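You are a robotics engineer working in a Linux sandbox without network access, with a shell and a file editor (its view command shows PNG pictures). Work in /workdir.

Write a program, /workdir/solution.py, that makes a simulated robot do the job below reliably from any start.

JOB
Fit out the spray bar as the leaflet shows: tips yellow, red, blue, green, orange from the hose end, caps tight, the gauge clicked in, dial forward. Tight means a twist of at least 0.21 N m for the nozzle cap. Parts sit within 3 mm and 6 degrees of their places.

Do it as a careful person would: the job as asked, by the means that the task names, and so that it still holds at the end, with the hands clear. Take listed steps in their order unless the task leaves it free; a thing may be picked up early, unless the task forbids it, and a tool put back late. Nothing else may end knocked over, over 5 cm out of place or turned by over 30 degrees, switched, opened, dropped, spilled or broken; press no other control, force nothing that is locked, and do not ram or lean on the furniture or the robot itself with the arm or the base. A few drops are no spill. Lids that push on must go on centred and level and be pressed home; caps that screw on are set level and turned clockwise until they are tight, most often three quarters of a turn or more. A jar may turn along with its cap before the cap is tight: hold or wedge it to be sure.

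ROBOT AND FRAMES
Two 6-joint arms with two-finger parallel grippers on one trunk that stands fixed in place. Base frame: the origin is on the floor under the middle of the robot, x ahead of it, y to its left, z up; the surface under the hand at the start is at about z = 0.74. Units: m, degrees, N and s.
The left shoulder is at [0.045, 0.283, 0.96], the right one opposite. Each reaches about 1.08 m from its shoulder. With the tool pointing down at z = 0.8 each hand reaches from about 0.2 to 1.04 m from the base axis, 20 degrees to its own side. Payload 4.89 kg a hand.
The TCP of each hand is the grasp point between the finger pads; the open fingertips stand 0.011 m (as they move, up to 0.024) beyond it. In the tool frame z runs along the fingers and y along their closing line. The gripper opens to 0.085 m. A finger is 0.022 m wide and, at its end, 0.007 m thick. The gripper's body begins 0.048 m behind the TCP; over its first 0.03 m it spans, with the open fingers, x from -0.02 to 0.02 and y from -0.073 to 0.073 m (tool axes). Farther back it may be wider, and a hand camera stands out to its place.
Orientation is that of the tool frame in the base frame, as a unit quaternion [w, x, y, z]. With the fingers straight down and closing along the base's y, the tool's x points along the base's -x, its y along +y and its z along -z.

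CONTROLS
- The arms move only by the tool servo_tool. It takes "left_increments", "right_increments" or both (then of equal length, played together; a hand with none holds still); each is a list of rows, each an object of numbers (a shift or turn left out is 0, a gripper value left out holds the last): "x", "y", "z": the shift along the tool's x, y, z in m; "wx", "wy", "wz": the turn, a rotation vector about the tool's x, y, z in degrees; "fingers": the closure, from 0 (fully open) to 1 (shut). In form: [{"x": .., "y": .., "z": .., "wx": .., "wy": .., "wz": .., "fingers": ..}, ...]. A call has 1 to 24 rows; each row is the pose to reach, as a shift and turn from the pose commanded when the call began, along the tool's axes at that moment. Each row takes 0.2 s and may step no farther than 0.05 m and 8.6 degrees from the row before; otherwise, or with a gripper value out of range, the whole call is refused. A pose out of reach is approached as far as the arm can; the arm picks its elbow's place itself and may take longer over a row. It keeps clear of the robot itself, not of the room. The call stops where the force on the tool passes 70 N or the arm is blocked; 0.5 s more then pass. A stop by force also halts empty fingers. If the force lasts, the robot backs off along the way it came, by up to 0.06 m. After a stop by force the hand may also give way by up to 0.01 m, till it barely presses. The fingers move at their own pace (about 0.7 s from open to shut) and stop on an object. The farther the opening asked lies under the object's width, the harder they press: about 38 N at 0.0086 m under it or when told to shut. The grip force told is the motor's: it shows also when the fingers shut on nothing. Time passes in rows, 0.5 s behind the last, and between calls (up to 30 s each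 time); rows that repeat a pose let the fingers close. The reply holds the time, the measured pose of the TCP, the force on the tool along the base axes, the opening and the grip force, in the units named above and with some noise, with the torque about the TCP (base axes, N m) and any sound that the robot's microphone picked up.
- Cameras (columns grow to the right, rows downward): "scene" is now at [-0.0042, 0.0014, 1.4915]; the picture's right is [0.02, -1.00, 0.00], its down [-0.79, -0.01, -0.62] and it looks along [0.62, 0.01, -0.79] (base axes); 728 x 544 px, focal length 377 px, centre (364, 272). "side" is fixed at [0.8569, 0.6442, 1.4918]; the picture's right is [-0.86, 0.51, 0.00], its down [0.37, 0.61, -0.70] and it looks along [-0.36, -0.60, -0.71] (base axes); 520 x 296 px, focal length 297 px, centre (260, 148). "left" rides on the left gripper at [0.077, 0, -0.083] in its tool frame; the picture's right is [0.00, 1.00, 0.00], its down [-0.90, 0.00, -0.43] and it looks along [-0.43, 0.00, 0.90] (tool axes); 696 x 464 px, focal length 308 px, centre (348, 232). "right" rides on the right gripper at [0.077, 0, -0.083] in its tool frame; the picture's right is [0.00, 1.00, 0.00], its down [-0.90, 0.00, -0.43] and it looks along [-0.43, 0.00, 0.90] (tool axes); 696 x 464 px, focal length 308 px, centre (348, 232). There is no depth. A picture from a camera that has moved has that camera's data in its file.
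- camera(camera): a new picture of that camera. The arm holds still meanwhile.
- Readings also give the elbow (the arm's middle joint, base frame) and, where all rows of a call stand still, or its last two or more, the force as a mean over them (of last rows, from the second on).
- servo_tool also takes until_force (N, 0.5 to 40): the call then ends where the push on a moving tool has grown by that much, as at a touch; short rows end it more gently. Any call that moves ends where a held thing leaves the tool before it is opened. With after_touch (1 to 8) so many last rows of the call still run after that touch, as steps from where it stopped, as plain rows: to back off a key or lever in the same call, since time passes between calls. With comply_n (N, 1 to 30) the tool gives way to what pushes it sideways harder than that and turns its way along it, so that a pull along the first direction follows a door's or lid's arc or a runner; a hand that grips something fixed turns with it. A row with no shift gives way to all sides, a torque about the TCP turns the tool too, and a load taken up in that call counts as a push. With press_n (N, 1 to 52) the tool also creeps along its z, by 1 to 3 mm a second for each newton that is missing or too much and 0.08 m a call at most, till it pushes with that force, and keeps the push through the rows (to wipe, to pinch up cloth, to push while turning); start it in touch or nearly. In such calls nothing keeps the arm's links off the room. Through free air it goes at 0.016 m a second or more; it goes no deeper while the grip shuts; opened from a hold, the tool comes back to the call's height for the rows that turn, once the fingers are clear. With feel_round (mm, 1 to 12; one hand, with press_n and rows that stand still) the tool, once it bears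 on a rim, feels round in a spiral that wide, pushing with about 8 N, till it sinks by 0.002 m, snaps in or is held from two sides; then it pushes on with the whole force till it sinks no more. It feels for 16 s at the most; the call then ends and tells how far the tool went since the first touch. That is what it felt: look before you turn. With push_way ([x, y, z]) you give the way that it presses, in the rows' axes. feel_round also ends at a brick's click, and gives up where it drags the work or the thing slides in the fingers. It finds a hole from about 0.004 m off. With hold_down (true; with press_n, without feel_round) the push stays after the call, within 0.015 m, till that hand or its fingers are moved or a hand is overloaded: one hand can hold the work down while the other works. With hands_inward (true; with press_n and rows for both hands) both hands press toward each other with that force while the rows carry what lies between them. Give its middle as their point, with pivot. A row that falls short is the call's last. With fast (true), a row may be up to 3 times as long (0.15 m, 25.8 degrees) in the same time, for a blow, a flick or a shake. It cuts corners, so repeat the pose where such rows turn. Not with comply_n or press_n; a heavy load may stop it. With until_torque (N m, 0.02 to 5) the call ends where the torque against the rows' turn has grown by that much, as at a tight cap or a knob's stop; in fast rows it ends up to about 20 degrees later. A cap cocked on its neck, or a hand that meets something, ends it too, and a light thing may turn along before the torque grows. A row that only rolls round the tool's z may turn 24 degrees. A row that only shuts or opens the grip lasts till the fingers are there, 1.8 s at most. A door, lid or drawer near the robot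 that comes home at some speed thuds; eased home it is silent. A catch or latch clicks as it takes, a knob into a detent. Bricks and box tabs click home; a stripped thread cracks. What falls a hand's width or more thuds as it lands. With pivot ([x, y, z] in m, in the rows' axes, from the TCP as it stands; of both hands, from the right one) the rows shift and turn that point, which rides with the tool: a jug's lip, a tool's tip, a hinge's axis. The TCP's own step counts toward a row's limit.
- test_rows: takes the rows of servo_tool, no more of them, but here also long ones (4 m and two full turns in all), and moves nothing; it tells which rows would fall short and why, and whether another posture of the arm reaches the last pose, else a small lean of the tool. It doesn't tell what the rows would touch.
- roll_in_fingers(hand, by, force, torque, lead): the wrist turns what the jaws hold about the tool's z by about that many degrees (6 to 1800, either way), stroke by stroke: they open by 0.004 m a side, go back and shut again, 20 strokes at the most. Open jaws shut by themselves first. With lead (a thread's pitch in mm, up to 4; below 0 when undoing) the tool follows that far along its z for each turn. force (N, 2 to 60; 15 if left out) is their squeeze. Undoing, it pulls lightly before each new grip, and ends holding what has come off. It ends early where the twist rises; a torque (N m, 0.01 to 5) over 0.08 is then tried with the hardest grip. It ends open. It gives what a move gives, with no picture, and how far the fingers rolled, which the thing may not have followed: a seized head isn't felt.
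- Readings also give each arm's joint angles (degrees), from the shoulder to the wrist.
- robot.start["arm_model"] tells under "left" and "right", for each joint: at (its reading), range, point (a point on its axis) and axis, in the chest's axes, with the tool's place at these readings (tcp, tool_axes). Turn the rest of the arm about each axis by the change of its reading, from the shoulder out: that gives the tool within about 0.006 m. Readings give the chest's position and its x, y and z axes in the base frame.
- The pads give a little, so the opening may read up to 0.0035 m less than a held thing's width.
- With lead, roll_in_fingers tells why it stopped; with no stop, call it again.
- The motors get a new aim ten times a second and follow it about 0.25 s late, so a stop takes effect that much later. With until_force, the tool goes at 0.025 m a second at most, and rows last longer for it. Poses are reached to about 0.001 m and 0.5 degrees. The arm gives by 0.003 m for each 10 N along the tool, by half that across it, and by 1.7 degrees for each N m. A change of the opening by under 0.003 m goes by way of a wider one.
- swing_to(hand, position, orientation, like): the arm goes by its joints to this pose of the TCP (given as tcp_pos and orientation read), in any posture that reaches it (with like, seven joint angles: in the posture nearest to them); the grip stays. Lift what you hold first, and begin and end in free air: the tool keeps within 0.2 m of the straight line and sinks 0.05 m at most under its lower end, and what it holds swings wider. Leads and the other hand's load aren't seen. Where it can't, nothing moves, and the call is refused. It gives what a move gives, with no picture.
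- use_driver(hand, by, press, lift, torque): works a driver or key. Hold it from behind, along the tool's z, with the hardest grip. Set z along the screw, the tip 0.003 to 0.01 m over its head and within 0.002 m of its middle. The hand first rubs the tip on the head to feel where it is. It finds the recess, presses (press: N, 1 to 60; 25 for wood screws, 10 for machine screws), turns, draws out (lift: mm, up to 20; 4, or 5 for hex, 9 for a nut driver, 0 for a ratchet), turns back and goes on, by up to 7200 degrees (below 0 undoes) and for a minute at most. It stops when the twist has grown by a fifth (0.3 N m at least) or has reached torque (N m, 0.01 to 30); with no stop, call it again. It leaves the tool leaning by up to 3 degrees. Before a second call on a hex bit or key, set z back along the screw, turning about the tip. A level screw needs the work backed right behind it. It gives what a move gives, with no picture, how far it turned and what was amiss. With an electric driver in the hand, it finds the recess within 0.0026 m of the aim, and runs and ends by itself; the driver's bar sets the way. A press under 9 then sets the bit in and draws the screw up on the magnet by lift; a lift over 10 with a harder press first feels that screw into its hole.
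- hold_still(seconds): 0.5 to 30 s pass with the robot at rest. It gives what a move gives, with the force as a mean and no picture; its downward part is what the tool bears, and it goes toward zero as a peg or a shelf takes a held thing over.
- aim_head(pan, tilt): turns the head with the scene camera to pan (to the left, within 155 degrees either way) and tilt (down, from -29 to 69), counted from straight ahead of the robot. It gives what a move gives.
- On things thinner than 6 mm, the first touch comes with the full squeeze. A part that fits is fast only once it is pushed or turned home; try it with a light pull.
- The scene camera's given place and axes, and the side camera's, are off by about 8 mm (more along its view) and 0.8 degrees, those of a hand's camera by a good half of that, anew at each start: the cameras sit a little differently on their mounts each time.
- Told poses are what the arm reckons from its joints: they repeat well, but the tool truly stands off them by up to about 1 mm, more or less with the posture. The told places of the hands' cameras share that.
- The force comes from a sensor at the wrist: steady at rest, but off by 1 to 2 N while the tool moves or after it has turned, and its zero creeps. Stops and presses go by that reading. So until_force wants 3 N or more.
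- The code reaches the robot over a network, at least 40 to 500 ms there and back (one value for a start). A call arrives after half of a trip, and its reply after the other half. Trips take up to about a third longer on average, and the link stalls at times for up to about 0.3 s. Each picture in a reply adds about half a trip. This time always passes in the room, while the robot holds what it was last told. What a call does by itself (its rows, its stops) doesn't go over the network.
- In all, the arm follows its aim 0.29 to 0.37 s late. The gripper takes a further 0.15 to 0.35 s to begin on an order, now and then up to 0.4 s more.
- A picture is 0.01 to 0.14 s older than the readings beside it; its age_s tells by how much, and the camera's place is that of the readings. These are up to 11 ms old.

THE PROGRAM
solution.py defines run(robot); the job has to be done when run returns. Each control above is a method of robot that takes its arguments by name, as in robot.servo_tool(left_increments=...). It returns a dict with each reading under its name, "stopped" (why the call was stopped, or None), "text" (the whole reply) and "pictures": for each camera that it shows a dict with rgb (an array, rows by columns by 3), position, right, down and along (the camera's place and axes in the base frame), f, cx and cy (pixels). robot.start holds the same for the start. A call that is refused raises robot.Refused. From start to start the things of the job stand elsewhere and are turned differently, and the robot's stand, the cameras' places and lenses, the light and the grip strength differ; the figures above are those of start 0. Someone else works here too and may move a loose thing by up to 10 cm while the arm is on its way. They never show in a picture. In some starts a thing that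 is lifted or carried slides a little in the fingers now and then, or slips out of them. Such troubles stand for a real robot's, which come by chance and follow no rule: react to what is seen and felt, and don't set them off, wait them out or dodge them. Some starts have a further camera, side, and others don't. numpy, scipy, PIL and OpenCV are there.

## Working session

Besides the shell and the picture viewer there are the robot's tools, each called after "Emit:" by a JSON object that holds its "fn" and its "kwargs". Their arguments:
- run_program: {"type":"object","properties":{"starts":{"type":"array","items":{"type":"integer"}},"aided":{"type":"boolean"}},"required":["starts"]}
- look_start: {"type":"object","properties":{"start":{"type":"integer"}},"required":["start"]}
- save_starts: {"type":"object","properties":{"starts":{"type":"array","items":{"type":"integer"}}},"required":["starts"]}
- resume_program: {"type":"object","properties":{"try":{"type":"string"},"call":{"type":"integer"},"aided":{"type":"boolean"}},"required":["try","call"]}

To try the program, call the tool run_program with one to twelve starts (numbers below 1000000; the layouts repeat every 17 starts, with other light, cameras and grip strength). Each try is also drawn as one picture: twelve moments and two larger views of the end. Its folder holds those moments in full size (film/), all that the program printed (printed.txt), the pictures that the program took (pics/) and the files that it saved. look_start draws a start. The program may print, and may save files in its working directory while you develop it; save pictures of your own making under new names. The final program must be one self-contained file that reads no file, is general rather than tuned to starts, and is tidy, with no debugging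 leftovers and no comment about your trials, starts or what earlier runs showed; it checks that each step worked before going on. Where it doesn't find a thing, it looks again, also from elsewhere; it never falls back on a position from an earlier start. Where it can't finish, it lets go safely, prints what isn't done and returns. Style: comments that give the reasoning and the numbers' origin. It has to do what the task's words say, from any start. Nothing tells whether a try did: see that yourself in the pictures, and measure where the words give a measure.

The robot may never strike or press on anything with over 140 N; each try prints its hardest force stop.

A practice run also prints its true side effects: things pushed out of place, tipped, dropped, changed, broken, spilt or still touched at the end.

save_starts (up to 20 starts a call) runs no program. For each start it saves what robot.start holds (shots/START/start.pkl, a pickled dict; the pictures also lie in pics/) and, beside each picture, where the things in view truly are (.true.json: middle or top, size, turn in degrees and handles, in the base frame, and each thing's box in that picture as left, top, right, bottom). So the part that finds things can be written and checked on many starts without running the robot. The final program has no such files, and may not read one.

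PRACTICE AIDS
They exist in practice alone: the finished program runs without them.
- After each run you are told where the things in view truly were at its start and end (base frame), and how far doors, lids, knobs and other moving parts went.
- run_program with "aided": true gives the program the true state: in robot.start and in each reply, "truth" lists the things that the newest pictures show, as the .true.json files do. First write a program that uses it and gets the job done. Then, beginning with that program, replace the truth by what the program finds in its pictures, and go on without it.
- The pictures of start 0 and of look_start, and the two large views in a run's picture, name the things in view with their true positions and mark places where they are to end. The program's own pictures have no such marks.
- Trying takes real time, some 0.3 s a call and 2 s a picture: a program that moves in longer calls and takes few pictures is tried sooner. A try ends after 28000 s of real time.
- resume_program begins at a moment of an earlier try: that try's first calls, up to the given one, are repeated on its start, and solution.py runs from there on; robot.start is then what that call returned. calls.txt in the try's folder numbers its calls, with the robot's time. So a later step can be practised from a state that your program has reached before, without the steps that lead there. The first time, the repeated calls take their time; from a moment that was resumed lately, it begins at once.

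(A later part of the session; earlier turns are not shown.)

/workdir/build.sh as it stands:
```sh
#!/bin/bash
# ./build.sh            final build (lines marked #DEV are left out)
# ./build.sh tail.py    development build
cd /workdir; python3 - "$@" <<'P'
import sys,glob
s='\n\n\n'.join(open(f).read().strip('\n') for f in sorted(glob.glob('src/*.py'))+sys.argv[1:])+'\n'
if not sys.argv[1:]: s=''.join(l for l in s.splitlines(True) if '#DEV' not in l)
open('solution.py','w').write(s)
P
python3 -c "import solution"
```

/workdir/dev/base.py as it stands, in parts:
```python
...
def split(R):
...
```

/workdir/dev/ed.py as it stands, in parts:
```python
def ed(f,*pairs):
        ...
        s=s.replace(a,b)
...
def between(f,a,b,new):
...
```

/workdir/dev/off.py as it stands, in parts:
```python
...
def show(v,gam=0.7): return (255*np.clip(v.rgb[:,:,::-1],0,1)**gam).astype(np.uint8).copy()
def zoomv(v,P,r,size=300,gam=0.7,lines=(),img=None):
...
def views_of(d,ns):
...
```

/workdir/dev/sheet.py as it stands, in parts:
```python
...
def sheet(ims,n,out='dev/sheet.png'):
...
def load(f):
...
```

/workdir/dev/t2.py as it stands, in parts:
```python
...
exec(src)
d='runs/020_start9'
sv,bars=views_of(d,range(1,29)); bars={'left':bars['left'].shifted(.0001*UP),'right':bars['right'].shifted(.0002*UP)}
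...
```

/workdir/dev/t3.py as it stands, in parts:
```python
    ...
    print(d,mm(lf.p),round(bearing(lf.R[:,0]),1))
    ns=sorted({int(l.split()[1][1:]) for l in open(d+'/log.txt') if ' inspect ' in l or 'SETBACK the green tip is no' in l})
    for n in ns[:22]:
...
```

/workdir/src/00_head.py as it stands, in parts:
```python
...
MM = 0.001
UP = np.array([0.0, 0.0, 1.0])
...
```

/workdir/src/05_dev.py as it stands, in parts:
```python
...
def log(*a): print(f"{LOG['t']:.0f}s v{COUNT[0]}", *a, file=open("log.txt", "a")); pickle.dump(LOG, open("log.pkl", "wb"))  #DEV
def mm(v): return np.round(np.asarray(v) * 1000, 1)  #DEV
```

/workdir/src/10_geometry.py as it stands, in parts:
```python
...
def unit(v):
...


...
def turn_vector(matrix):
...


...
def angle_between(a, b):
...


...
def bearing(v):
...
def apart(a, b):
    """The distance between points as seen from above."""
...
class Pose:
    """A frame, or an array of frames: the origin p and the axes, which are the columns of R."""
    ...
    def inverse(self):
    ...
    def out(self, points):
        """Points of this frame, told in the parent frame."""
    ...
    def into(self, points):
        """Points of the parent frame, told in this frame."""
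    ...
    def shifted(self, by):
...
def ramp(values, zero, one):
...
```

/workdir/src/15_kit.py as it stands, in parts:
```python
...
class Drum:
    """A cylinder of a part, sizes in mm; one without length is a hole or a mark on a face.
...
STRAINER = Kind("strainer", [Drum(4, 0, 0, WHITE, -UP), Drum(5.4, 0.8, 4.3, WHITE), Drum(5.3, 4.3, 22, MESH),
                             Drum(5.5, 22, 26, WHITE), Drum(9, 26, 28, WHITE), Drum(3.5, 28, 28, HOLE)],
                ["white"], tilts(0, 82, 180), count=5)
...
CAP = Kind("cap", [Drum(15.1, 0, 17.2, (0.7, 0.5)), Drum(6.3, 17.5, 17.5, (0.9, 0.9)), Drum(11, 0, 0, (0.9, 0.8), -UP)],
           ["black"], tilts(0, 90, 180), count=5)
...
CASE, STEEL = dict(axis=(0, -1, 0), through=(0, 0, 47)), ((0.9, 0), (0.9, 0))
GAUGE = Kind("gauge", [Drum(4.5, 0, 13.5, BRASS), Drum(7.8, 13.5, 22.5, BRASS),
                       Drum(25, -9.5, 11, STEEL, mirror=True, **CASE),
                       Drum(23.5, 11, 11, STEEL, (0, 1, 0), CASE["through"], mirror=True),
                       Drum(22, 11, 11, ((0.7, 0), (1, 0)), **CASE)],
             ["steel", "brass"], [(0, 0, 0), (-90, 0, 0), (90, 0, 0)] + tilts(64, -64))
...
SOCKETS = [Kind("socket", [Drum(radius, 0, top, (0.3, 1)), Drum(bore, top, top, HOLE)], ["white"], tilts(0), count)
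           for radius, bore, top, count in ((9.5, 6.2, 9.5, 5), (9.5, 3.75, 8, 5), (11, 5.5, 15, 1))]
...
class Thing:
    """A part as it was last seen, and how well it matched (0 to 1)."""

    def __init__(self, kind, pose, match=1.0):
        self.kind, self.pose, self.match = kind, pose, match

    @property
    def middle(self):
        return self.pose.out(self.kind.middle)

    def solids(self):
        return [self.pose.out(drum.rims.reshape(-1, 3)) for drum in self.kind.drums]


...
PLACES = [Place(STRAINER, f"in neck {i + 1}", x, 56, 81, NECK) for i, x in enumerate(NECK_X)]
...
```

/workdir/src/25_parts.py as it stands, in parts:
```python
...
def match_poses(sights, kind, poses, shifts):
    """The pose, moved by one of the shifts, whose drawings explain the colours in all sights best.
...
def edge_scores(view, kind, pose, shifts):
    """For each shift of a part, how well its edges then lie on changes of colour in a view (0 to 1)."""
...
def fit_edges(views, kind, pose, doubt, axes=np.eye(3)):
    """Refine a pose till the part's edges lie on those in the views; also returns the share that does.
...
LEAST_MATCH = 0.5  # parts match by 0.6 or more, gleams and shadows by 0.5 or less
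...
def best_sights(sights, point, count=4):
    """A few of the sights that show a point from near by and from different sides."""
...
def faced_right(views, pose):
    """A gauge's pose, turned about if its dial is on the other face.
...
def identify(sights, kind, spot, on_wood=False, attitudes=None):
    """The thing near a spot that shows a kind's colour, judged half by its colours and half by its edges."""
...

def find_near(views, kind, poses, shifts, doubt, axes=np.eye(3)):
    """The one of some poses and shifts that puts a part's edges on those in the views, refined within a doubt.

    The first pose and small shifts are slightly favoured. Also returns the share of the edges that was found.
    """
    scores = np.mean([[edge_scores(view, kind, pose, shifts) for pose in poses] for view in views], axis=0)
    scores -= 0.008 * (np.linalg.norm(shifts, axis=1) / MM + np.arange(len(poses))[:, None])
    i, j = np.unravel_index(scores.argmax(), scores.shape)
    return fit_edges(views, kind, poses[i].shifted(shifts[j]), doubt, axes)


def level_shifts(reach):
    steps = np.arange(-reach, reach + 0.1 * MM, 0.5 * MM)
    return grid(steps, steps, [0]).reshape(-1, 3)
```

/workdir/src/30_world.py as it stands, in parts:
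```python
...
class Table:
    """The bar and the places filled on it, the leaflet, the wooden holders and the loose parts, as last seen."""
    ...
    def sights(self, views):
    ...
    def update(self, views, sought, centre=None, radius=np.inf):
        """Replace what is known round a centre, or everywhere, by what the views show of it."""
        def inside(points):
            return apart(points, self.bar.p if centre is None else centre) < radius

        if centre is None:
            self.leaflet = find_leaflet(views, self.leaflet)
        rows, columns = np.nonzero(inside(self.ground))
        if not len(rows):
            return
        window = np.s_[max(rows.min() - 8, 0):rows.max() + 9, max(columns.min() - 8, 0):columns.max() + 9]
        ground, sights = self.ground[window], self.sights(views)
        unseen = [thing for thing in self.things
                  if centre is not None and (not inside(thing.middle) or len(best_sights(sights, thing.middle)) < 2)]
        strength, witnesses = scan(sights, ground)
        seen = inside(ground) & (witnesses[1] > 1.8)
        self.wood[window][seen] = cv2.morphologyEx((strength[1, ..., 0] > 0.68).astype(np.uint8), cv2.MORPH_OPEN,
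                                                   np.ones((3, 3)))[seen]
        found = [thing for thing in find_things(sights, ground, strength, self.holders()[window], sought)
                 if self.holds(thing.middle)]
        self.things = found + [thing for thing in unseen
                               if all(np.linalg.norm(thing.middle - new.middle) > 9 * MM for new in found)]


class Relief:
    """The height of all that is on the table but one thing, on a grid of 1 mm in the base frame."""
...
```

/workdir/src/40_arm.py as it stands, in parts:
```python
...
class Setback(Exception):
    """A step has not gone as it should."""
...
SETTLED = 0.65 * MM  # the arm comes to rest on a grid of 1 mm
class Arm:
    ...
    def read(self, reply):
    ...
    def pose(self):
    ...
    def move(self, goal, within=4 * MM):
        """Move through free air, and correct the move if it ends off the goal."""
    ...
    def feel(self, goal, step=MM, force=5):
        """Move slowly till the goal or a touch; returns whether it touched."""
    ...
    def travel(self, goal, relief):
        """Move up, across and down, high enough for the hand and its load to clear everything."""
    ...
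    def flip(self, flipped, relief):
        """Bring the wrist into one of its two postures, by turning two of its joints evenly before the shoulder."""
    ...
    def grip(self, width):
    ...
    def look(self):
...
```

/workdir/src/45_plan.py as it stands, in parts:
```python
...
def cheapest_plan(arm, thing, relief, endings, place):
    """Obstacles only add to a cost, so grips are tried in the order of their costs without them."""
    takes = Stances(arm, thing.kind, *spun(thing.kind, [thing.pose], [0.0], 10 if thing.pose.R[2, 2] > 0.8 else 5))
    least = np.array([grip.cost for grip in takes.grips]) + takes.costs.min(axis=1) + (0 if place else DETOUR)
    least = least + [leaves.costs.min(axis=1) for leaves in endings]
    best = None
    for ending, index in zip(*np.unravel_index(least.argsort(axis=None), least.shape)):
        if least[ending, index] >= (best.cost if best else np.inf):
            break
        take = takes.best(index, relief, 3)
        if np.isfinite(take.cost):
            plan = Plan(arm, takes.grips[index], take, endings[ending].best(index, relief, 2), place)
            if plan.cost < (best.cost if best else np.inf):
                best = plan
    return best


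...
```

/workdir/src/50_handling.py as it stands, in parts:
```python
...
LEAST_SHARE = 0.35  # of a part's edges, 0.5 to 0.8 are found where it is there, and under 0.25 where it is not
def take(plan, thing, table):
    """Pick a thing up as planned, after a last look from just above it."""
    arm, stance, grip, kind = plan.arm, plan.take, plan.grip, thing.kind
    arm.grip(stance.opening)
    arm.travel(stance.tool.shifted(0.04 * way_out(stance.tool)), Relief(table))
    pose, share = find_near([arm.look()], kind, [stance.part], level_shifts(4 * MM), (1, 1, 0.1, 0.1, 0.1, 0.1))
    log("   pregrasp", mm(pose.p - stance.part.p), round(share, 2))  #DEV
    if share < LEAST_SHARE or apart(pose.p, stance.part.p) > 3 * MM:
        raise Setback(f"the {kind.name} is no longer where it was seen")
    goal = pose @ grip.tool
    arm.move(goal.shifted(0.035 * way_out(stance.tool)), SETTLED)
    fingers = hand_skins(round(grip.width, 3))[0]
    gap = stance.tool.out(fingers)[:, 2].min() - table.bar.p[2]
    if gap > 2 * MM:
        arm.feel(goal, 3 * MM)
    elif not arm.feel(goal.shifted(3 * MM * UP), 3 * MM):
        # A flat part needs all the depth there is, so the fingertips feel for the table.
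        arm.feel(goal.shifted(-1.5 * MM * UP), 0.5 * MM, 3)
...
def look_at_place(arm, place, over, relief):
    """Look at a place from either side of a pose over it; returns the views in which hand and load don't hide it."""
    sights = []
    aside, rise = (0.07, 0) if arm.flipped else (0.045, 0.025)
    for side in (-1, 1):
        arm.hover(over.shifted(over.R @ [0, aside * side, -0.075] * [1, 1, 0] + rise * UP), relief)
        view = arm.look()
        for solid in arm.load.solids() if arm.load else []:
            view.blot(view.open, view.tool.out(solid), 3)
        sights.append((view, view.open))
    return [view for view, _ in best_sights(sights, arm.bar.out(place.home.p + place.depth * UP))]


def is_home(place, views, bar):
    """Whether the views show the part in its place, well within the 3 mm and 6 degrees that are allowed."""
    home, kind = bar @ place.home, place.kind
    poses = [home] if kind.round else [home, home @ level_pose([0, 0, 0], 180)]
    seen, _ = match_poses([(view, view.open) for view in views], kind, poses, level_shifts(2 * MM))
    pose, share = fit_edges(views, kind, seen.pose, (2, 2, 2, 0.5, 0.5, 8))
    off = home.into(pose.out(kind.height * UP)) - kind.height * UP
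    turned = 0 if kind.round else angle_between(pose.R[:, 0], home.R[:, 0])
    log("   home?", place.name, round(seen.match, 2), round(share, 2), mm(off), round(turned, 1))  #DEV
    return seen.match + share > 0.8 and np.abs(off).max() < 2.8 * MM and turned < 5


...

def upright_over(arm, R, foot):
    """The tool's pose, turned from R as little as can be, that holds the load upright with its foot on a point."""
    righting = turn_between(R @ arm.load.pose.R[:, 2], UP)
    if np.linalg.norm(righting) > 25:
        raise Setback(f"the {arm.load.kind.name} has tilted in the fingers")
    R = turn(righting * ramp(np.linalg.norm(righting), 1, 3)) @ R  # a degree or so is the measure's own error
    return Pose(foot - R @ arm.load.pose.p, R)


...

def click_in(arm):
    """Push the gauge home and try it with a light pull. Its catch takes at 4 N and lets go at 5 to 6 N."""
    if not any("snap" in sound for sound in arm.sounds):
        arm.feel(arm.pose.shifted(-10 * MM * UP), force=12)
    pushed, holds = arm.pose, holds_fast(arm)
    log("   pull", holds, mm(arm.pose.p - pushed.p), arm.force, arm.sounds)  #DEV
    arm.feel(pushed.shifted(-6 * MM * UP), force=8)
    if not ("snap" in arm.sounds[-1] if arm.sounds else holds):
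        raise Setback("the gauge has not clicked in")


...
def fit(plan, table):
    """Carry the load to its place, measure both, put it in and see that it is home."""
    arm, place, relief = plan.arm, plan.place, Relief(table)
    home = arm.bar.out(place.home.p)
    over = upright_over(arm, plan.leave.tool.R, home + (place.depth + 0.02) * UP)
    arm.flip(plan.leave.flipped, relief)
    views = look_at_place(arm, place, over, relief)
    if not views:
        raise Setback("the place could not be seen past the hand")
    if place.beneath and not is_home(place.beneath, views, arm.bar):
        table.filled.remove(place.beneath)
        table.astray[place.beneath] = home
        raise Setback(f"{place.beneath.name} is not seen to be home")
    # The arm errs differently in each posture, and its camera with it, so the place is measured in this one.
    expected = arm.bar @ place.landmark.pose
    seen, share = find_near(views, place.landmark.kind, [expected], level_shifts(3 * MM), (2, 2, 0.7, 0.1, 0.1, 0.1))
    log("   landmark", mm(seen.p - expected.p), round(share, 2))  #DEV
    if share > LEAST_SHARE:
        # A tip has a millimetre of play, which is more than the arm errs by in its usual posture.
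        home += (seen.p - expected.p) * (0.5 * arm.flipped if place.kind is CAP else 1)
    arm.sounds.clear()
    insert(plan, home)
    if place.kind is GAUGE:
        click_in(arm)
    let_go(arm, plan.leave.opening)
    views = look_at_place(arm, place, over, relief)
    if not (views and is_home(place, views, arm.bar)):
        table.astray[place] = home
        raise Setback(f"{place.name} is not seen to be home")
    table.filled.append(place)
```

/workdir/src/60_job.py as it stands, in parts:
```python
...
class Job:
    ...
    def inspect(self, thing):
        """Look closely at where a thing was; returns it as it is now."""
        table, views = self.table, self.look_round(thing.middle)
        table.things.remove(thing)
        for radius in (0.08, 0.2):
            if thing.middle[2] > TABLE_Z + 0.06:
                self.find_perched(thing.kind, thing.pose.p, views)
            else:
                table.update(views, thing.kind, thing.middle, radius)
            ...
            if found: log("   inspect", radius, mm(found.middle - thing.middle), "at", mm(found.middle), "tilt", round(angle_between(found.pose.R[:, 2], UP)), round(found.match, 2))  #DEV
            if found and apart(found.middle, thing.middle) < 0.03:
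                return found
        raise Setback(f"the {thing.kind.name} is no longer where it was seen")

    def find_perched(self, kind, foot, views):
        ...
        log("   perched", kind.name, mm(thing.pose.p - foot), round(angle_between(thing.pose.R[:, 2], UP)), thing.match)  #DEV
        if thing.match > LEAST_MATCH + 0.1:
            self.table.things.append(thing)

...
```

View /workdir/dev/sheet.png

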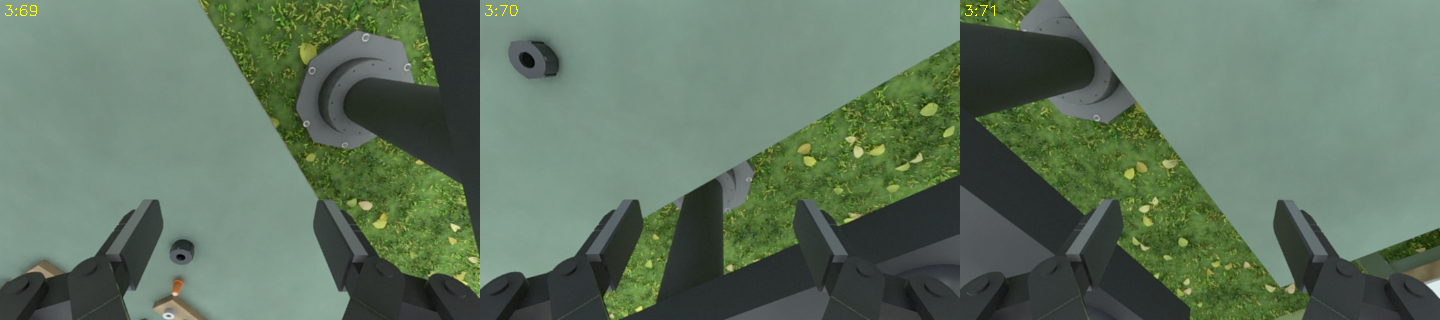

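```bash
cd /workdir && cat > /tmp/g.py <<'E'
exec(open('/workdir/dev/off.py').read())
vs,bars=views_of('runs/025_start3',range(1,29)); T=Table(bars['right']); T.update(vs,None)
ims=[]
for t in T.things:
    if t.kind is STRAINER or t.kind in SOCKETS: print(t.kind.name,mm(t.middle),round(t.match,2),round(angle_between(t.pose.R[:,2],UP)),mm(T.bar.into(t.middle)))
print(T.leaflet.p,bearing(T.leaflet.R[:,0]))
S=T.sights(vs)
for P in [np.array([.785,-.139,.755])]+[t.middle for t in T.things if t.kind is STRAINER and t.middle[0]<.45]:
    for v,u in best_sights(S,P): ims.append(zoomv(v,P,0.04,200,img=(show(v)*(0.5+0.5*u[...,None])).astype(np.uint8)))
sheet(ims,4)
E
python3 /tmp/g.py
```

```text
strainer [833.6 111.6 754.9] 0.72 0 [ -6.9 117.9  14. ]
strainer [671.3 189.6 754.9] 0.88 0 [-84.7 -44.5  14. ]
strainer [ 785.4 -139.3  755. ] 0.91 0 [244.1  70.1  14. ]
strainer [756.4 484.8 754.9] 0.92 0 [-380.    40.2   14. ]
strainer [789.7   2.3 748.2] 0.74 82 [102.4  74.2   7.2]
socket [615.5  24.9 756.9] 0.85 0 [  80.1 -100.1   16. ]
socket [615.4 -95.2 756.9] 0.91 0 [ 200.2 -100.    16. ]
socket [ 729.9 -290.1  760.5] 0.87 0 [394.9  14.8  19.5]
socket [615.5 -15.  756.9] 0.93 0 [ 120.1 -100.    16. ]
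socket [615.5 -55.1 756.9] 0.9 0 [160.1 -99.9  16. ]
socket [ 615.3 -135.   756.9] 0.88 0 [ 240.  -100.1   16. ]
socket [614.4 115.  754.5] 0.77 0 [ -10.  -101.3   13.5]
socket [614.1 155.2 757.7] 0.9 0 [ -50.2 -101.7   16.7]
socket [614.3 235.6 757.7] 0.88 0 [-130.6 -101.6   16.7]
socket [614.  275.3 757.7] 0.85 0 [-170.3 -101.9   16.7]
socket [614.3 195.4 757.7] 0.92 0 [ -90.4 -101.5   16.7]
[0.8627 0.0986 0.741 ] -89.08419907159225
```

View /workdir/dev/sheet.png

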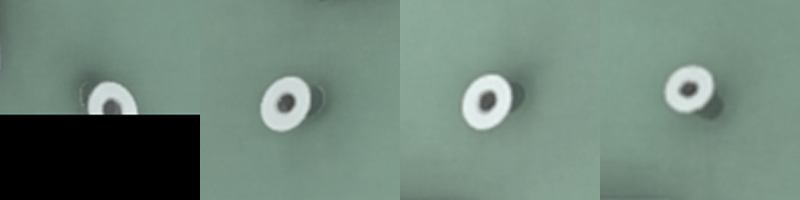

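```bash
cd /workdir && cat > /tmp/e.py <<'E'
exec(open('/workdir/dev/ed.py').read())
ed('src/15_kit.py',"Drum(22, 11, 11, ((0.7, 0), (1, 0)), **CASE)","Drum(22, 11, 11, ((0.4, 0), (1, 0)), **CASE)",
'''    """A part as it was last seen, and how well it matched (0 to 1)."""
''','''    """A part as it was last seen, how well it matched (0 to 1), and the tool's poses that were tried on it there."""
''',
"self.kind, self.pose, self.match = kind, pose, match","self.kind, self.pose, self.match, self.tried = kind, pose, match, []")
ed('src/30_world.py',
"""        if centre is None:
            self.leaflet""","""        def stays(thing):
            near = [view for view, _ in best_sights(sights, thing.middle)] if inside(thing.middle) else []
            return len(near) < 2 or fit_edges(near, thing.kind, thing.pose, np.ones(6))[1] > LEAST_MATCH

        if centre is None:
            self.leaflet""",
"""        unseen = [thing for thing in self.things
                  if centre is not None and (not inside(thing.middle) or len(best_sights(sights, thing.middle)) < 2)]
""","""        kept = list(filter(stays, self.things))
""","for thing in unseen","for thing in kept")
ed('src/45_plan.py',
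"""    least = np.array([grip.cost""","""    for tool in thing.tried:  # what has failed once is likely to fail again
        takes.costs += 2 * ramp(np.abs(takes.tools.R[..., 1] @ tool.R[:, 1]) * (takes.tools.R[..., 2] @ tool.R[:, 2]), 0.9, 1)
    least = np.array([grip.cost""")
between('src/50_handling.py','def is_home','def upright_over','''def find_fitted(place, views, bar):
    """The part as the views show it in or close by its place."""
    kind = place.kind
    seen, _ = match_poses([(view, view.open) for view in views], kind, [bar @ place.home], level_shifts(2 * MM))
    pose, share = fit_edges(views, kind, seen.pose, (2, 2, 2, 0.5, 0.5, 8))
    return Thing(kind, faced_right(views, pose) if kind is GAUGE else pose, (seen.match + share) / 2)


def is_home(place, views, bar):
    """Whether the views show the part in its place, within the 3 mm and 6 degrees that are allowed."""
    home, top, seen = bar @ place.home, place.kind.height * UP, find_fitted(place, views, bar)
    off = home.into(seen.pose.out(top)) - top
    turned = 0 if place.kind.round else angle_between(seen.pose.R[:, 0], home.R[:, 0])
    log("   home?", place.name, round(seen.match, 2), mm(off), round(turned, 1))  #DEV
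    return seen.match > 0.4 and np.abs(off).max() < 2.8 * MM and turned < 5


def find_load(arm):
    """Measure how the load sits between the pads.

    One camera can't tell how a part has slid, only that it has. Such a part is set down and taken afresh.
    """
    view, kind, before = arm.look(), arm.load.kind, arm.load.pose
    shifts = np.outer(np.arange(-8, 8.1, 0.5) * MM, view.tool.R[:, 0])
    pose, share = find_near([view], kind, view.tool @ before, shifts, (2, 0.4, 0.2, 1, 1, 1), view.tool.R)
    held = view.tool.inverse() @ pose
    log("   held", mm(held.p - before.p), np.round(turn_vector(held.R @ before.R.T), 1), round(share, 2), mm(arm.width))  #DEV
    # A cap may settle from its ribs onto its flats; on any other part the opening stays as it is.
    if (share < LEAST_SHARE or np.linalg.norm(held.p - before.p) > 2.4 * MM
            or abs(arm.width - arm.pinch) > (2.8 if kind is CAP else 1.2) * MM):
        raise Setback(f"the {kind.name} has slid in the fingers")
    arm.load.pose = held


''')
between('src/50_handling.py','def upright_over','def click_in','''def held_over(arm, R, foot):
    """The tool's pose, turned by R, that has the load's foot on a point."""
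    return Pose(foot - R @ arm.load.pose.p, R)


def holds_fast(arm):
    """Whether the load stays where it is under a pull of 3 N."""
    return arm.feel(arm.pose.shifted(4 * MM * UP), 0.4 * MM, 3)


# A part goes in from 1.2 mm off. These offsets (mm) are tried in turn, along the pads and across them.
SEARCH = [(0, 0), (1.7, 0), (-1.7, 0), (0.8, 1.4), (-0.8, -1.4), (-0.8, 1.4), (0.8, -1.4), (3.4, 0), (-3.4, 0)]


def insert(plan, home):
    """Lower the load into its place, lifting it and trying next to that wherever it lands on a rim."""
    arm, place, R = plan.arm, plan.place, plan.leave.tool.R
    across = unit(R[:, 1] * [1, 1, 0])
    rim = home + place.depth * UP
    # A strainer drops the last stretch by itself; the others are lowered till they bear.
    if place.kind is STRAINER:
        lowest, enough = plan.leave.part.p[2], place.depth - 6 * MM
    else:
        lowest, enough = home[2] - 6 * MM, MM if place.kind is CAP else place.depth / 2
    force = 8 if place.kind in (CAP, GAUGE) else 5
    for offset in SEARCH:
        foot = rim + np.array(offset) @ [np.cross(UP, across), across] * MM
        arm.move(held_over(arm, R, foot + 0.02 * UP))
        find_load(arm)
        arm.move(held_over(arm, R, foot + 4 * MM * UP), SETTLED)
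        if not arm.feel(held_over(arm, R, foot - 5 * MM * UP), MM, force):
            arm.feel(held_over(arm, R, np.r_[foot[:2], lowest]), 1.5 * MM, force)
        short = arm.pose.out(arm.load.pose.p)[2] - home[2]
        log("   insert", offset, mm(arm.pose.out(arm.load.pose.p) - home), arm.force)  #DEV
        # A cap on the neck's rim is only 2 mm higher than on its thread, but the thread holds it.
        if short < enough or place.kind is CAP and short < 6.5 * MM and holds_fast(arm):
            return
        arm.move(arm.pose.shifted((place.depth + 5 * MM - short) * UP))
    raise Setback(f"the {place.kind.name} would not go in")


''')
ed('src/50_handling.py',
"""    over = upright_over(arm""","""    over = held_over(arm""",
"[expected], level_shifts","expected, level_shifts",
"[stance.part], level_shifts","stance.part, level_shifts",
"""        raise Setback(f"the {kind.name} is no longer where it was seen")
""","""        if len(thing.tried) == 1:
            raise Setback(f"the {kind.name} is no longer where it was seen")
        pose = stance.part  # two rounds of close views that agree outweigh this one
""",
"""    arm.grip(stance.opening)
    arm.travel(stance""","""    thing.tried.append(stance.tool)
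    arm.grip(stance.opening)
    arm.travel(stance""",
"""    aside, rise = (0.07, 0) if arm.flipped else (0.045, 0.025)
""","""    aside, rise = 0.07 if arm.flipped or place.kind is GAUGE else 0.045, 0 if arm.flipped else 0.025
""",
"""    table.filled.append(place)
""","""    table.filled.append(place)
    arm.flip(False, Relief(table))
""",
"""    views = look_at_place(arm, place, over, relief)
    if not (views and""","""    views = look_at_place(arm, place, over, relief)
    if not (views and""")
between('src/25_parts.py','def find_near','def level_shifts','''def find_near(views, kind, pose, shifts, doubt, axes=np.eye(3)):
    """A pose, moved by the shift that puts the part's edges on those in the views and refined within a doubt.

    Small shifts are slightly favoured. Also returns the share of the edges that was found.
    """
    scores = np.mean([edge_scores(view, kind, pose, shifts) for view in views], axis=0)
    scores -= 0.008 * np.linalg.norm(shifts, axis=1) / MM
    return fit_edges(views, kind, pose.shifted(shifts[scores.argmax()]), doubt, axes)


''')
ed('src/60_job.py',
"""            if found and apart(found.middle, thing.middle) < 0.03:
""","""            if found and apart(found.middle, thing.middle) < 0.03:
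                found.tried = thing.tried if apart(found.middle, thing.middle) < 2 * MM else []
""",
"""        if thing.match > LEAST_MATCH + 0.1:
""","""        if thing.match > LEAST_MATCH + 0.1 * (kind is CAP):  # a neck is as black as a cap
""")
E
python3 /tmp/e.py; ./build.sh dev/none.py; sed -i 's/^vs,bars=views_of(.runs.025_start3.*/raise SystemExit/' /tmp/g.py
cat > /tmp/g.py <<'E'
exec(open('/workdir/dev/off.py').read())
import re
vs,bars=views_of('runs/025_start4',[196,197,198,199]); bar=bars[vs[0].side]; home=bar@PLACES[-1].home
S=[(v,v.open) for v in vs]
t=identify(S,GAUGE,home.p); print(mm(t.pose.p-home.p),bearing(t.pose.R[:,0]),t.match)
for d in sorted(glob.glob('runs/025_*'))+['runs/020_start9','runs/020_start5']:
    L=open(d+'/log.txt').read(); L=L[L.index('== the gauge'):]
    m=re.search(r'v(\d+) +inspect.*at \[(.*?)\]',L); n=int(m[1]); P=np.array(m[2].split(),float)/1000
    vs,bars=views_of(d,range(n-3,n+2)); bar=bars[vs[0].side]
    t=identify([(v,v.open) for v in vs[:4]],GAUGE,np.r_[P[:2],bar.p[2]])
    print(d,mm(t.middle),round(bearing(t.pose.R[:,0]),1),round(t.match,2))
E
python3 /tmp/g.py; cat runs/025*/log.txt | grep "home?" | python3 -c "
import sys,re,numpy as np
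D={}
for l in sys.stdin:
    m=re.search(r'the (.*?) (?:in|on) (?:neck \d|the coupler) (\S+) (\S+) \[(.*?)\]',l); D.setdefault(m[1],[]).append([(float(m[2])+float(m[3]))/2]+list(np.abs(np.array(m[4].split(),float))))
for k,v in D.items(): v=np.array(v); print(k,len(v),v[:,0].min().round(2),np.median(v[:,0]),v[:,1:].max(0))
"
```

```text
[ 0.4 -0.1 -0.1] 90.24249284565731 0.60249066
runs/025_start0 [ 616.1 -302.7  776.5] 100.4 0.8
runs/025_start11 [ 547.1 -236.2  776.7] 13.7 0.78
runs/025_start13 [742.8 -53.5 776.1] -93.0 0.73
runs/025_start16 [ 763.9 -264.9  776.2] 17.2 0.79
runs/025_start2 [763.1  37.3 753.9] -176.7 0.79
runs/025_start3 [ 794.1 -316.4  776.9] -18.9 0.77
runs/025_start4 [848.  -49.8 777. ] 88.5 0.66
runs/025_start6 [717.   15.8 776.2] 146.6 0.75
runs/020_start9 [ 828.4 -135.4  775.6] -113.8 0.84
runs/020_start5 [ 594.4 -272.   776.2] -151.2 0.8
strainer 80 0.67 0.775 [1.3 1.1 1.6]
yellow tip 16 0.78 0.8125 [1.1 1.2 1.1]
red tip 17 0.76 0.835 [1.3 1.2 1.7]
blue tip 16 0.74 0.8125 [1.8 1.7 1.5]
green tip 16 0.7 0.8025 [0.8 1.4 1.5]
orange tip 16 0.73 0.8 [0.9 1.  1.5]
cap 40 0.5 0.575 [0.8 0.7 1. ]
gauge 7 0.7 0.735 [1.  0.7 1.2]
```

```bash
cd /workdir; ./build.sh dev/none.py
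```

```text
(no output)
```

Emit:
{"fn": "run_program", "kwargs": {"starts": [25,27,29,30,31,32,35,38]}}

```text
start 25: the program ran to its end; ended at 1539 s after 683 calls; force stops 0; side effects: none; picture: runs/026_start25/film.png
truly, at the start (base frame, m): nozzle strainer middle [0.568, 0.213, 0.754], turned -174.0 degrees; yellow nozzle tip middle [0.768, -0.169, 0.751], turned 94.0 degrees; nozzle strainer middle [0.675, 0.176, 0.754], turned -90.0 degrees; red nozzle tip middle [0.797, 0.248, 0.751], turned 15.0 degrees; nozzle strainer middle [0.561, 0.045, 0.754], turned 39.0 degrees; blue nozzle tip middle [0.506, -0.081, 0.748], turned 69.0 degrees; nozzle strainer middle [0.819, 0.116, 0.754], turned 7.0 degrees; green nozzle tip middle [0.688, -0.025, 0.756], turned -40.0 degrees; nozzle strainer middle [0.59, 0.331, 0.754], turned 150.0 degrees; orange nozzle tip middle [0.55, -0.241, 0.751], turned 120.0 degrees; nozzle cap middle [0.746, 0.345, 0.749], turned -43.0 degrees; nozzle cap middle [0.722, 0.264, 0.749], turned 85.0 degrees; nozzle cap middle [0.849, 0.365, 0.749], turned 48.0 degrees; nozzle cap middle [0.712, -0.255, 0.749], turned -40.0 degrees; nozzle cap middle [0.798, -0.071, 0.749], turned -102.0 degrees; pressure gauge middle [0.812, -0.315, 0.776], turned -11.0 degrees
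truly, at the end (base frame, m): nozzle strainer middle [0.715, 0.12, 0.81], turned -173.0 degrees; yellow nozzle tip middle [0.715, 0.185, 0.831], turned 87.0 degrees; nozzle strainer middle [0.715, 0.056, 0.81], turned -120.0 degrees; red nozzle tip middle [0.715, 0.12, 0.831], turned 11.0 degrees; nozzle strainer middle [0.715, -0.075, 0.81], turned 33.0 degrees; blue nozzle tip middle [0.715, 0.055, 0.831], turned 59.0 degrees; nozzle strainer middle [0.715, -0.01, 0.81], turned -7.0 degrees; green nozzle tip middle [0.715, -0.01, 0.831], turned -22.0 degrees; nozzle strainer middle [0.715, 0.185, 0.81], turned 141.0 degrees; orange nozzle tip middle [0.715, -0.075, 0.831], turned 139.0 degrees; nozzle cap middle [0.715, 0.12, 0.822], turned -74.0 degrees; nozzle cap middle [0.715, 0.055, 0.822], turned -7.0 degrees; nozzle cap middle [0.715, 0.185, 0.822], turned 20.0 degrees; nozzle cap middle [0.715, -0.075, 0.822], turned -20.0 degrees; nozzle cap middle [0.715, -0.01, 0.822], turned -137.0 degrees; pressure gauge middle [0.715, -0.15, 0.828], turned -90.0 degrees
The spray bar is fitted out.

start 27: the program ran to its end; ended at 1488 s after 712 calls; force stops 0; side effects: none; picture: runs/026_start27/film.png
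truly, at the start (base frame, m): nozzle strainer middle [0.605, -0.177, 0.754], turned -60.0 degrees; yellow nozzle tip middle [0.721, -0.136, 0.751], turned 134.0 degrees; nozzle strainer middle [0.764, -0.13, 0.754], turned -60.0 degrees; red nozzle tip middle [0.613, -0.329, 0.751], turned -111.0 degrees; nozzle strainer middle [0.477, -0.366, 0.754], turned 9.0 degrees; blue nozzle tip middle [0.498, -0.432, 0.751], turned -101.0 degrees; nozzle strainer middle [0.602, -0.087, 0.747], turned -31.0 degrees; green nozzle tip middle [0.475, -0.175, 0.751], turned -133.0 degrees; nozzle strainer middle [0.74, -0.061, 0.754], turned 140.0 degrees; orange nozzle tip middle [0.736, -0.477, 0.751], turned -50.0 degrees; nozzle cap middle [0.619, 0.088, 0.749], turned -107.0 degrees; nozzle cap middle [0.492, -0.152, 0.749], turned -23.0 degrees; nozzle cap middle [0.46, -0.049, 0.749], turned 101.0 degrees; nozzle cap middle [0.819, -0.615, 0.749], turned 22.0 degrees; nozzle cap middle [0.573, -0.601, 0.749], turned -126.0 degrees; pressure gauge middle [0.793, -0.397, 0.776], turned -26.0 degrees
truly, at the end (base frame, m): nozzle strainer middle [0.665, -0.31, 0.81], turned -78.0 degrees; yellow nozzle tip middle [0.665, -0.115, 0.831], turned 139.0 degrees; nozzle strainer middle [0.665, -0.244, 0.81], turned -72.0 degrees; red nozzle tip middle [0.665, -0.179, 0.831], turned -104.0 degrees; nozzle strainer middle [0.665, -0.375, 0.81], turned 0.0 degrees; blue nozzle tip middle [0.664, -0.244, 0.831], turned -82.0 degrees; nozzle strainer middle [0.665, -0.18, 0.81], turned 173.0 degrees; green nozzle tip middle [0.665, -0.31, 0.831], turned 173.0 degrees; nozzle strainer middle [0.665, -0.114, 0.81], turned 150.0 degrees; orange nozzle tip middle [0.665, -0.375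, 0.831], turned -40.0 degrees; nozzle cap middle [0.665, -0.115, 0.822], turned -131.0 degrees; nozzle cap middle [0.665, -0.245, 0.822], turned -59.0 degrees; nozzle cap middle [0.665, -0.18, 0.822], turned 67.0 degrees; nozzle cap middle [0.665, -0.375, 0.822], turned 21.0 degrees; nozzle cap middle [0.665, -0.31, 0.822], turned -106.0 degrees; pressure gauge middle [0.665, -0.45, 0.828], turned -90.0 degrees
Setback with the strainer in neck 3: the strainer is no longer where it was seen
Setback with the strainer in neck 3: the strainer is no longer where it was seen
The spray bar is fitted out.

start 29: the program ran to its end; ended at 1488 s after 692 calls; force stops 0; side effects: none; picture: runs/026_start29/film.png
truly, at the start (base frame, m): nozzle strainer middle [0.712, 0.204, 0.754], turned -61.0 degrees; yellow nozzle tip middle [0.734, -0.184, 0.751], turned -107.0 degrees; nozzle strainer middle [0.68, 0.272, 0.754], turned 176.0 degrees; red nozzle tip middle [0.718, 0.003, 0.751], turned -49.0 degrees; nozzle strainer middle [0.626, -0.201, 0.754], turned -112.0 degrees; blue nozzle tip middle [0.723, -0.288, 0.751], turned 75.0 degrees; nozzle strainer middle [0.562, 0.046, 0.754], turned -79.0 degrees; green nozzle tip middle [0.776, -0.132, 0.751], turned 152.0 degrees; nozzle strainer middle [0.7, 0.163, 0.754], turned -94.0 degrees; orange nozzle tip middle [0.539, -0.326, 0.751], turned -40.0 degrees; nozzle cap middle [0.785, 0.231, 0.749], turned 133.0 degrees; nozzle cap middle [0.796, 0.029, 0.749], turned -169.0 degrees; nozzle cap middle [0.756, -0.087, 0.749], turned 9.0 degrees; nozzle cap middle [0.755, -0.216, 0.749], turned -53.0 degrees; nozzle cap middle [0.417, -0.157, 0.749], turned 81.0 degrees; pressure gauge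 middle [0.555, -0.407, 0.776], turned 57.0 degrees
truly, at the end (base frame, m): nozzle strainer middle [0.665, 0.021, 0.81], turned -66.0 degrees; yellow nozzle tip middle [0.665, 0.085, 0.831], turned -23.0 degrees; nozzle strainer middle [0.664, 0.085, 0.81], turned 156.0 degrees; red nozzle tip middle [0.665, 0.021, 0.831], turned -53.0 degrees; nozzle strainer middle [0.665, -0.175, 0.81], turned -112.0 degrees; blue nozzle tip middle [0.664, -0.045, 0.831], turned 97.0 degrees; nozzle strainer middle [0.665, -0.11, 0.81], turned -109.0 degrees; green nozzle tip middle [0.665, -0.11, 0.831], turned -157.0 degrees; nozzle strainer middle [0.664, -0.045, 0.81], turned -131.0 degrees; orange nozzle tip middle [0.665, -0.175, 0.831], turned -109.0 degrees; nozzle cap middle [0.665, 0.085, 0.822], turned 94.0 degrees; nozzle cap middle [0.665, 0.02, 0.822], turned 180.0 degrees; nozzle cap middle [0.665, -0.045, 0.822], turned -24.0 degrees; nozzle cap middle [0.665, -0.175, 0.822], turned -29.0 degrees; nozzle cap middle [0.665, -0.11, 0.822], turned 89.0 degrees; pressure gauge middle [0.665, -0.25, 0.828], turned -90.0 degrees
Setback with the strainer in neck 2: the strainer is no longer where it was seen
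Setback with the strainer in neck 2: the strainer is no longer where it was seen
The spray bar is fitted out.

start 30: the program ran to its end; ended at 1417 s after 673 calls; force stops 0; side effects: none; picture: runs/026_start30/film.png
truly, at the start (base frame, m): nozzle strainer middle [0.422, 0.283, 0.754], turned -175.0 degrees; yellow nozzle tip middle [0.437, -0.069, 0.751], turned -177.0 degrees; nozzle strainer middle [0.479, 0.404, 0.754], turned -90.0 degrees; red nozzle tip middle [0.573, 0.12, 0.751], turned -72.0 degrees; nozzle strainer middle [0.581, 0.529, 0.754], turned 98.0 degrees; blue nozzle tip middle [0.681, 0.047, 0.748], turned 103.0 degrees; nozzle strainer middle [0.462, 0.106, 0.754], turned 36.0 degrees; green nozzle tip middle [0.426, 0.318, 0.751], turned 10.0 degrees; nozzle strainer middle [0.753, 0.04, 0.754], turned -54.0 degrees; orange nozzle tip middle [0.511, -0.24, 0.751], turned -164.0 degrees; nozzle cap middle [0.545, 0.399, 0.749], turned 152.0 degrees; nozzle cap middle [0.715, 0.145, 0.749], turned -135.0 degrees; nozzle cap middle [0.656, 0.366, 0.749], turned 40.0 degrees; nozzle cap middle [0.619, -0.129, 0.749], turned -129.0 degrees; nozzle cap middle [0.453, -0.197, 0.749], turned -17.0 degrees; pressure gauge middle [0.744, -0.055, 0.776], turned -93.0 degrees
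truly, at the end (base frame, m): nozzle strainer middle [0.615, 0.155, 0.81], turned 125.0 degrees; yellow nozzle tip middle [0.615, 0.285, 0.831], turned -142.0 degrees; nozzle strainer middle [0.614, 0.22, 0.81], turned -113.0 degrees; red nozzle tip middle [0.615, 0.22, 0.831], turned -79.0 degrees; nozzle strainer middle [0.614, 0.285, 0.81], turned 69.0 degrees; blue nozzle tip middle [0.615, 0.155, 0.831], turned 23.0 degrees; nozzle strainer middle [0.615, 0.09, 0.81], turned 43.0 degrees; green nozzle tip middle [0.615, 0.091, 0.831], turned -12.0 degrees; nozzle strainer middle [0.615, 0.026, 0.81], turned -62.0 degrees; orange nozzle tip middle [0.615, 0.025, 0.831], turned -139.0 degrees; nozzle cap middle [0.615, 0.285, 0.822], turned 117.0 degrees; nozzle cap middle [0.615, 0.155, 0.822], turned -135.0 degrees; nozzle cap middle [0.615, 0.22, 0.822], turned 6.0 degrees; nozzle cap middle [0.615, 0.09, 0.822], turned 172.0 degrees; nozzle cap middle [0.615, 0.025, 0.822], turned -16.0 degrees; pressure gauge middle [0.615, -0.05, 0.828], turned -90.0 degrees
The spray bar is fitted out.

start 31: the program ran to its end; ended at 1569 s after 791 calls; force stops 0; side effects: none; picture: runs/026_start31/film.png
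truly, at the start (base frame, m): nozzle strainer middle [0.521, 0.233, 0.754], turned 0.0 degrees; yellow nozzle tip middle [0.502, 0.024, 0.751], turned 88.0 degrees; nozzle strainer middle [0.706, -0.157, 0.754], turned 40.0 degrees; red nozzle tip middle [0.516, -0.187, 0.751], turned -115.0 degrees; nozzle strainer middle [0.709, 0.218, 0.754], turned -116.0 degrees; blue nozzle tip middle [0.559, -0.331, 0.751], turned 110.0 degrees; nozzle strainer middle [0.679, 0.32, 0.754], turned 32.0 degrees; green nozzle tip middle [0.557, -0.294, 0.751], turned -114.0 degrees; nozzle strainer middle [0.798, 0.259, 0.754], turned 41.0 degrees; orange nozzle tip middle [0.741, -0.058, 0.751], turned -44.0 degrees; nozzle cap middle [0.753, 0.084, 0.749], turned 0.0 degrees; nozzle cap middle [0.801, 0.14, 0.749], turned -161.0 degrees; nozzle cap middle [0.57, 0.348, 0.749], turned -58.0 degrees; nozzle cap middle [0.486, -0.333, 0.749], turned 76.0 degrees; nozzle cap middle [0.8, -0.023, 0.749], turned 29.0 degrees; pressure gauge middle [0.655, -0.45, 0.776], turned 90.0 degrees
truly, at the end (base frame, m): nozzle strainer middle [0.665, 0.005, 0.81], turned -9.0 degrees; yellow nozzle tip middle [0.665, 0.135, 0.831], turned 112.0 degrees; nozzle strainer middle [0.665, -0.125, 0.81], turned 65.0 degrees; red nozzle tip middle [0.664, 0.07, 0.831], turned -81.0 degrees; nozzle strainer middle [0.665, -0.06, 0.81], turned -116.0 degrees; blue nozzle tip middle [0.666, 0.005, 0.831], turned -166.0 degrees; nozzle strainer middle [0.665, 0.135, 0.81], turned 6.0 degrees; green nozzle tip middle [0.665, -0.06, 0.831], turned -94.0 degrees; nozzle strainer middle [0.665, 0.07, 0.81], turned 23.0 degrees; orange nozzle tip middle [0.665, -0.125, 0.831], turned -38.0 degrees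; nozzle cap middle [0.665, 0.005, 0.822], turned -80.0 degrees; nozzle cap middle [0.665, 0.07, 0.822], turned 170.0 degrees; nozzle cap middle [0.665, 0.135, 0.822], turned -84.0 degrees; nozzle cap middle [0.665, -0.125, 0.822], turned 88.0 degrees; nozzle cap middle [0.665, -0.06, 0.822], turned -3.0 degrees; pressure gauge middle [0.665, -0.2, 0.828], turned -90.0 degrees
Setback with the yellow tip on neck 1: the yellow tip would not go in
Setback with the cap on neck 4: the cap has slid in the fingers
The spray bar is fitted out.

start 32: the program ran to its end; ended at 1507 s after 695 calls; force stops 0; side effects: none; picture: runs/026_start32/film.png
truly, at the start (base frame, m): nozzle strainer middle [0.751, -0.011, 0.754], turned -142.0 degrees; yellow nozzle tip middle [0.578, -0.263, 0.751], turned 165.0 degrees; nozzle strainer middle [0.79, -0.009, 0.754], turned -100.0 degrees; red nozzle tip middle [0.805, -0.243, 0.751], turned 70.0 degrees; nozzle strainer middle [0.475, 0.121, 0.754], turned -111.0 degrees; blue nozzle tip middle [0.719, -0.055, 0.751], turned -86.0 degrees; nozzle strainer middle [0.532, 0.313, 0.754], turned -29.0 degrees; green nozzle tip middle [0.435, -0.061, 0.751], turned 60.0 degrees; nozzle strainer middle [0.506, -0.094, 0.754], turned 24.0 degrees; orange nozzle tip middle [0.466, 0.052, 0.751], turned -85.0 degrees; nozzle cap middle [0.607, 0.295, 0.749], turned 177.0 degrees; nozzle cap middle [0.583, 0.393, 0.749], turned -157.0 degrees; nozzle cap middle [0.776, 0.209, 0.749], turned -2.0 degrees; nozzle cap middle [0.402, -0.098, 0.749], turned -42.0 degrees; nozzle cap middle [0.678, -0.272, 0.749], turned -172.0 degrees; pressure gauge middle [0.682, -0.395, 0.776], turned 48.0 degrees
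truly, at the end (base frame, m): nozzle strainer middle [0.665, 0.056, 0.81], turned -152.0 degrees; yellow nozzle tip middle [0.665, 0.185, 0.831], turned -156.0 degrees; nozzle strainer middle [0.664, -0.01, 0.81], turned -58.0 degrees; red nozzle tip middle [0.665, 0.121, 0.831], turned 92.0 degrees; nozzle strainer middle [0.665, 0.12, 0.81], turned -114.0 degrees; blue nozzle tip middle [0.665, 0.056, 0.831], turned -91.0 degrees; green nozzle tip middle [0.665, -0.01, 0.831], turned 50.0 degrees; nozzle strainer middle [0.664, -0.075, 0.81], turned 29.0 degrees; orange nozzle tip middle [0.664, -0.075, 0.831], turned -100.0 degrees; nozzle cap middle [0.665, 0.12, 0.822], turned 178.0 degrees; nozzle cap middle [0.665, 0.185, 0.822], turned 163.0 degrees; nozzle cap middle [0.665, 0.055, 0.822], turned -29.0 degrees; nozzle cap middle [0.665, -0.01, 0.822], turned -63.0 degrees; nozzle cap middle [0.665, -0.075, 0.822], turned 170.0 degrees; pressure gauge middle [0.665, -0.15, 0.828], turned -90.0 degrees
Setback with the strainer in neck 3: the strainer is no longer where it was seen
Setback with the strainer in neck 3: the strainer is no longer where it was seen
The spray bar is fitted out.

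start 35: the program ran to its end; ended at 1886 s after 721 calls; force stops 0; side effects: none; picture: runs/026_start35/film.png
truly, at the start (base frame, m): nozzle strainer middle [0.425, -0.071, 0.754], turned 100.0 degrees; yellow nozzle tip middle [0.669, -0.12, 0.751], turned -18.0 degrees; nozzle strainer middle [0.638, 0.249, 0.754], turned -171.0 degrees; red nozzle tip middle [0.54, -0.259, 0.751], turned -131.0 degrees; nozzle strainer middle [0.533, 0.389, 0.754], turned 68.0 degrees; blue nozzle tip middle [0.733, -0.33, 0.751], turned -131.0 degrees; nozzle strainer middle [0.72, 0.312, 0.754], turned 84.0 degrees; green nozzle tip middle [0.477, -0.202, 0.751], turned -109.0 degrees; nozzle strainer middle [0.484, 0.342, 0.754], turned 151.0 degrees; orange nozzle tip middle [0.572, 0.108, 0.751], turned 10.0 degrees; nozzle cap middle [0.625, 0.356, 0.749], turned 3.0 degrees; nozzle cap middle [0.699, 0.194, 0.749], turned 123.0 degrees; nozzle cap middle [0.408, 0.2, 0.749], turned 72.0 degrees; nozzle cap middle [0.686, 0.013, 0.749], turned -115.0 degrees; nozzle cap middle [0.687, -0.245, 0.749], turned 139.0 degrees; pressure gauge middle [0.615, -0.354, 0.776], turned 113.0 degrees
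truly, at the end (base frame, m): nozzle strainer middle [0.615, -0.074, 0.81], turned 92.0 degrees; yellow nozzle tip middle [0.615, 0.185, 0.831], turned -10.0 degrees; red nozzle tip middle [0.615, 0.119, 0.831], turned -101.0 degrees; nozzle strainer middle [0.615, 0.185, 0.81], turned 39.0 degrees; blue nozzle tip middle [0.615, 0.055, 0.831], turned -101.0 degrees; nozzle strainer middle [0.615, 0.055, 0.81], turned 58.0 degrees; green nozzle tip middle [0.614, -0.01, 0.831], turned -89.0 degrees; nozzle strainer middle [0.615, 0.12, 0.81], turned 120.0 degrees; orange nozzle tip middle [0.615, -0.074, 0.831], turned -16.0 degrees; nozzle cap middle [0.615, 0.185, 0.822], turned -28.0 degrees; nozzle cap middle [0.615, 0.055, 0.822], turned 128.0 degrees; nozzle cap middle [0.615, 0.12, 0.822], turned 34.0 degrees; nozzle cap middle [0.615, -0.01, 0.822], turned -123.0 degrees; nozzle cap middle [0.615, -0.075, 0.822], turned 139.0 degrees; pressure gauge middle [0.615, -0.15, 0.828], turned -90.0 degrees; gauge holder middle [0.562, -0.361, 0.754], turned -115.0 degrees
Setback with the strainer in neck 4: the strainer is no longer where it was seen
Setback with the strainer in neck 4: the strainer is no longer where it was seen
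Setback with the cap on neck 5: no cap was at hand, so the table was looked over again
The spray bar is fitted out.

start 38: the program ran to its end; ended at 1678 s after 730 calls; force stops 0; side effects: none; picture: runs/026_start38/film.png
truly, at the start (base frame, m): nozzle strainer middle [0.648, 0.084, 0.747], turned -98.0 degrees; yellow nozzle tip middle [0.665, -0.029, 0.751], turned -45.0 degrees; nozzle strainer middle [0.798, 0.11, 0.754], turned 110.0 degrees; red nozzle tip middle [0.809, 0.28, 0.751], turned 155.0 degrees; nozzle strainer middle [0.776, 0.102, 0.747], turned 72.0 degrees; blue nozzle tip middle [0.8, -0.193, 0.751], turned -144.0 degrees; nozzle strainer middle [0.612, 0.349, 0.754], turned 24.0 degrees; green nozzle tip middle [0.764, 0.001, 0.751], turned -104.0 degrees; nozzle strainer middle [0.764, 0.277, 0.754], turned 94.0 degrees; orange nozzle tip middle [0.781, -0.06, 0.751], turned -35.0 degrees; nozzle cap middle [0.796, 0.496, 0.749], turned 1.0 degrees; nozzle cap middle [0.942, 0.277, 0.749], turned 177.0 degrees; nozzle cap middle [0.827, 0.156, 0.749], turned -176.0 degrees; nozzle cap middle [0.833, 0.035, 0.749], turned -54.0 degrees; nozzle cap middle [0.529, -0.096, 0.749], turned -177.0 degrees; pressure gauge middle [0.848, -0.05, 0.776], turned 89.0 degrees
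truly, at the end (base frame, m): nozzle strainer middle [0.715, -0.025, 0.81], turned 63.0 degrees; yellow nozzle tip middle [0.715, 0.235, 0.831], turned -40.0 degrees; nozzle strainer middle [0.715, 0.106, 0.81], turned 106.0 degrees; red nozzle tip middle [0.715, 0.17, 0.831], turned 152.0 degrees; nozzle strainer middle [0.714, 0.04, 0.81], turned -7.0 degrees; blue nozzle tip middle [0.715, 0.105, 0.831], turned -124.0 degrees; nozzle strainer middle [0.715, 0.235, 0.81], turned 13.0 degrees; green nozzle tip middle [0.714, 0.04, 0.831], turned -122.0 degrees; nozzle strainer middle [0.715, 0.17, 0.81], turned 95.0 degrees; orange nozzle tip middle [0.715, -0.025, 0.831], turned -35.0 degrees; nozzle cap middle [0.715, 0.235, 0.822], turned -33.0 degrees; nozzle cap middle [0.715, 0.17, 0.822], turned -132.0 degrees; nozzle cap middle [0.715, 0.105, 0.822], turned 180.0 degrees; nozzle cap middle [0.715, 0.04, 0.822], turned -62.0 degrees; nozzle cap middle [0.715, -0.025, 0.822], turned -173.0 degrees; pressure gauge middle [0.715, -0.1, 0.828], turned -90.0 degrees
The spray bar is fitted out.
```

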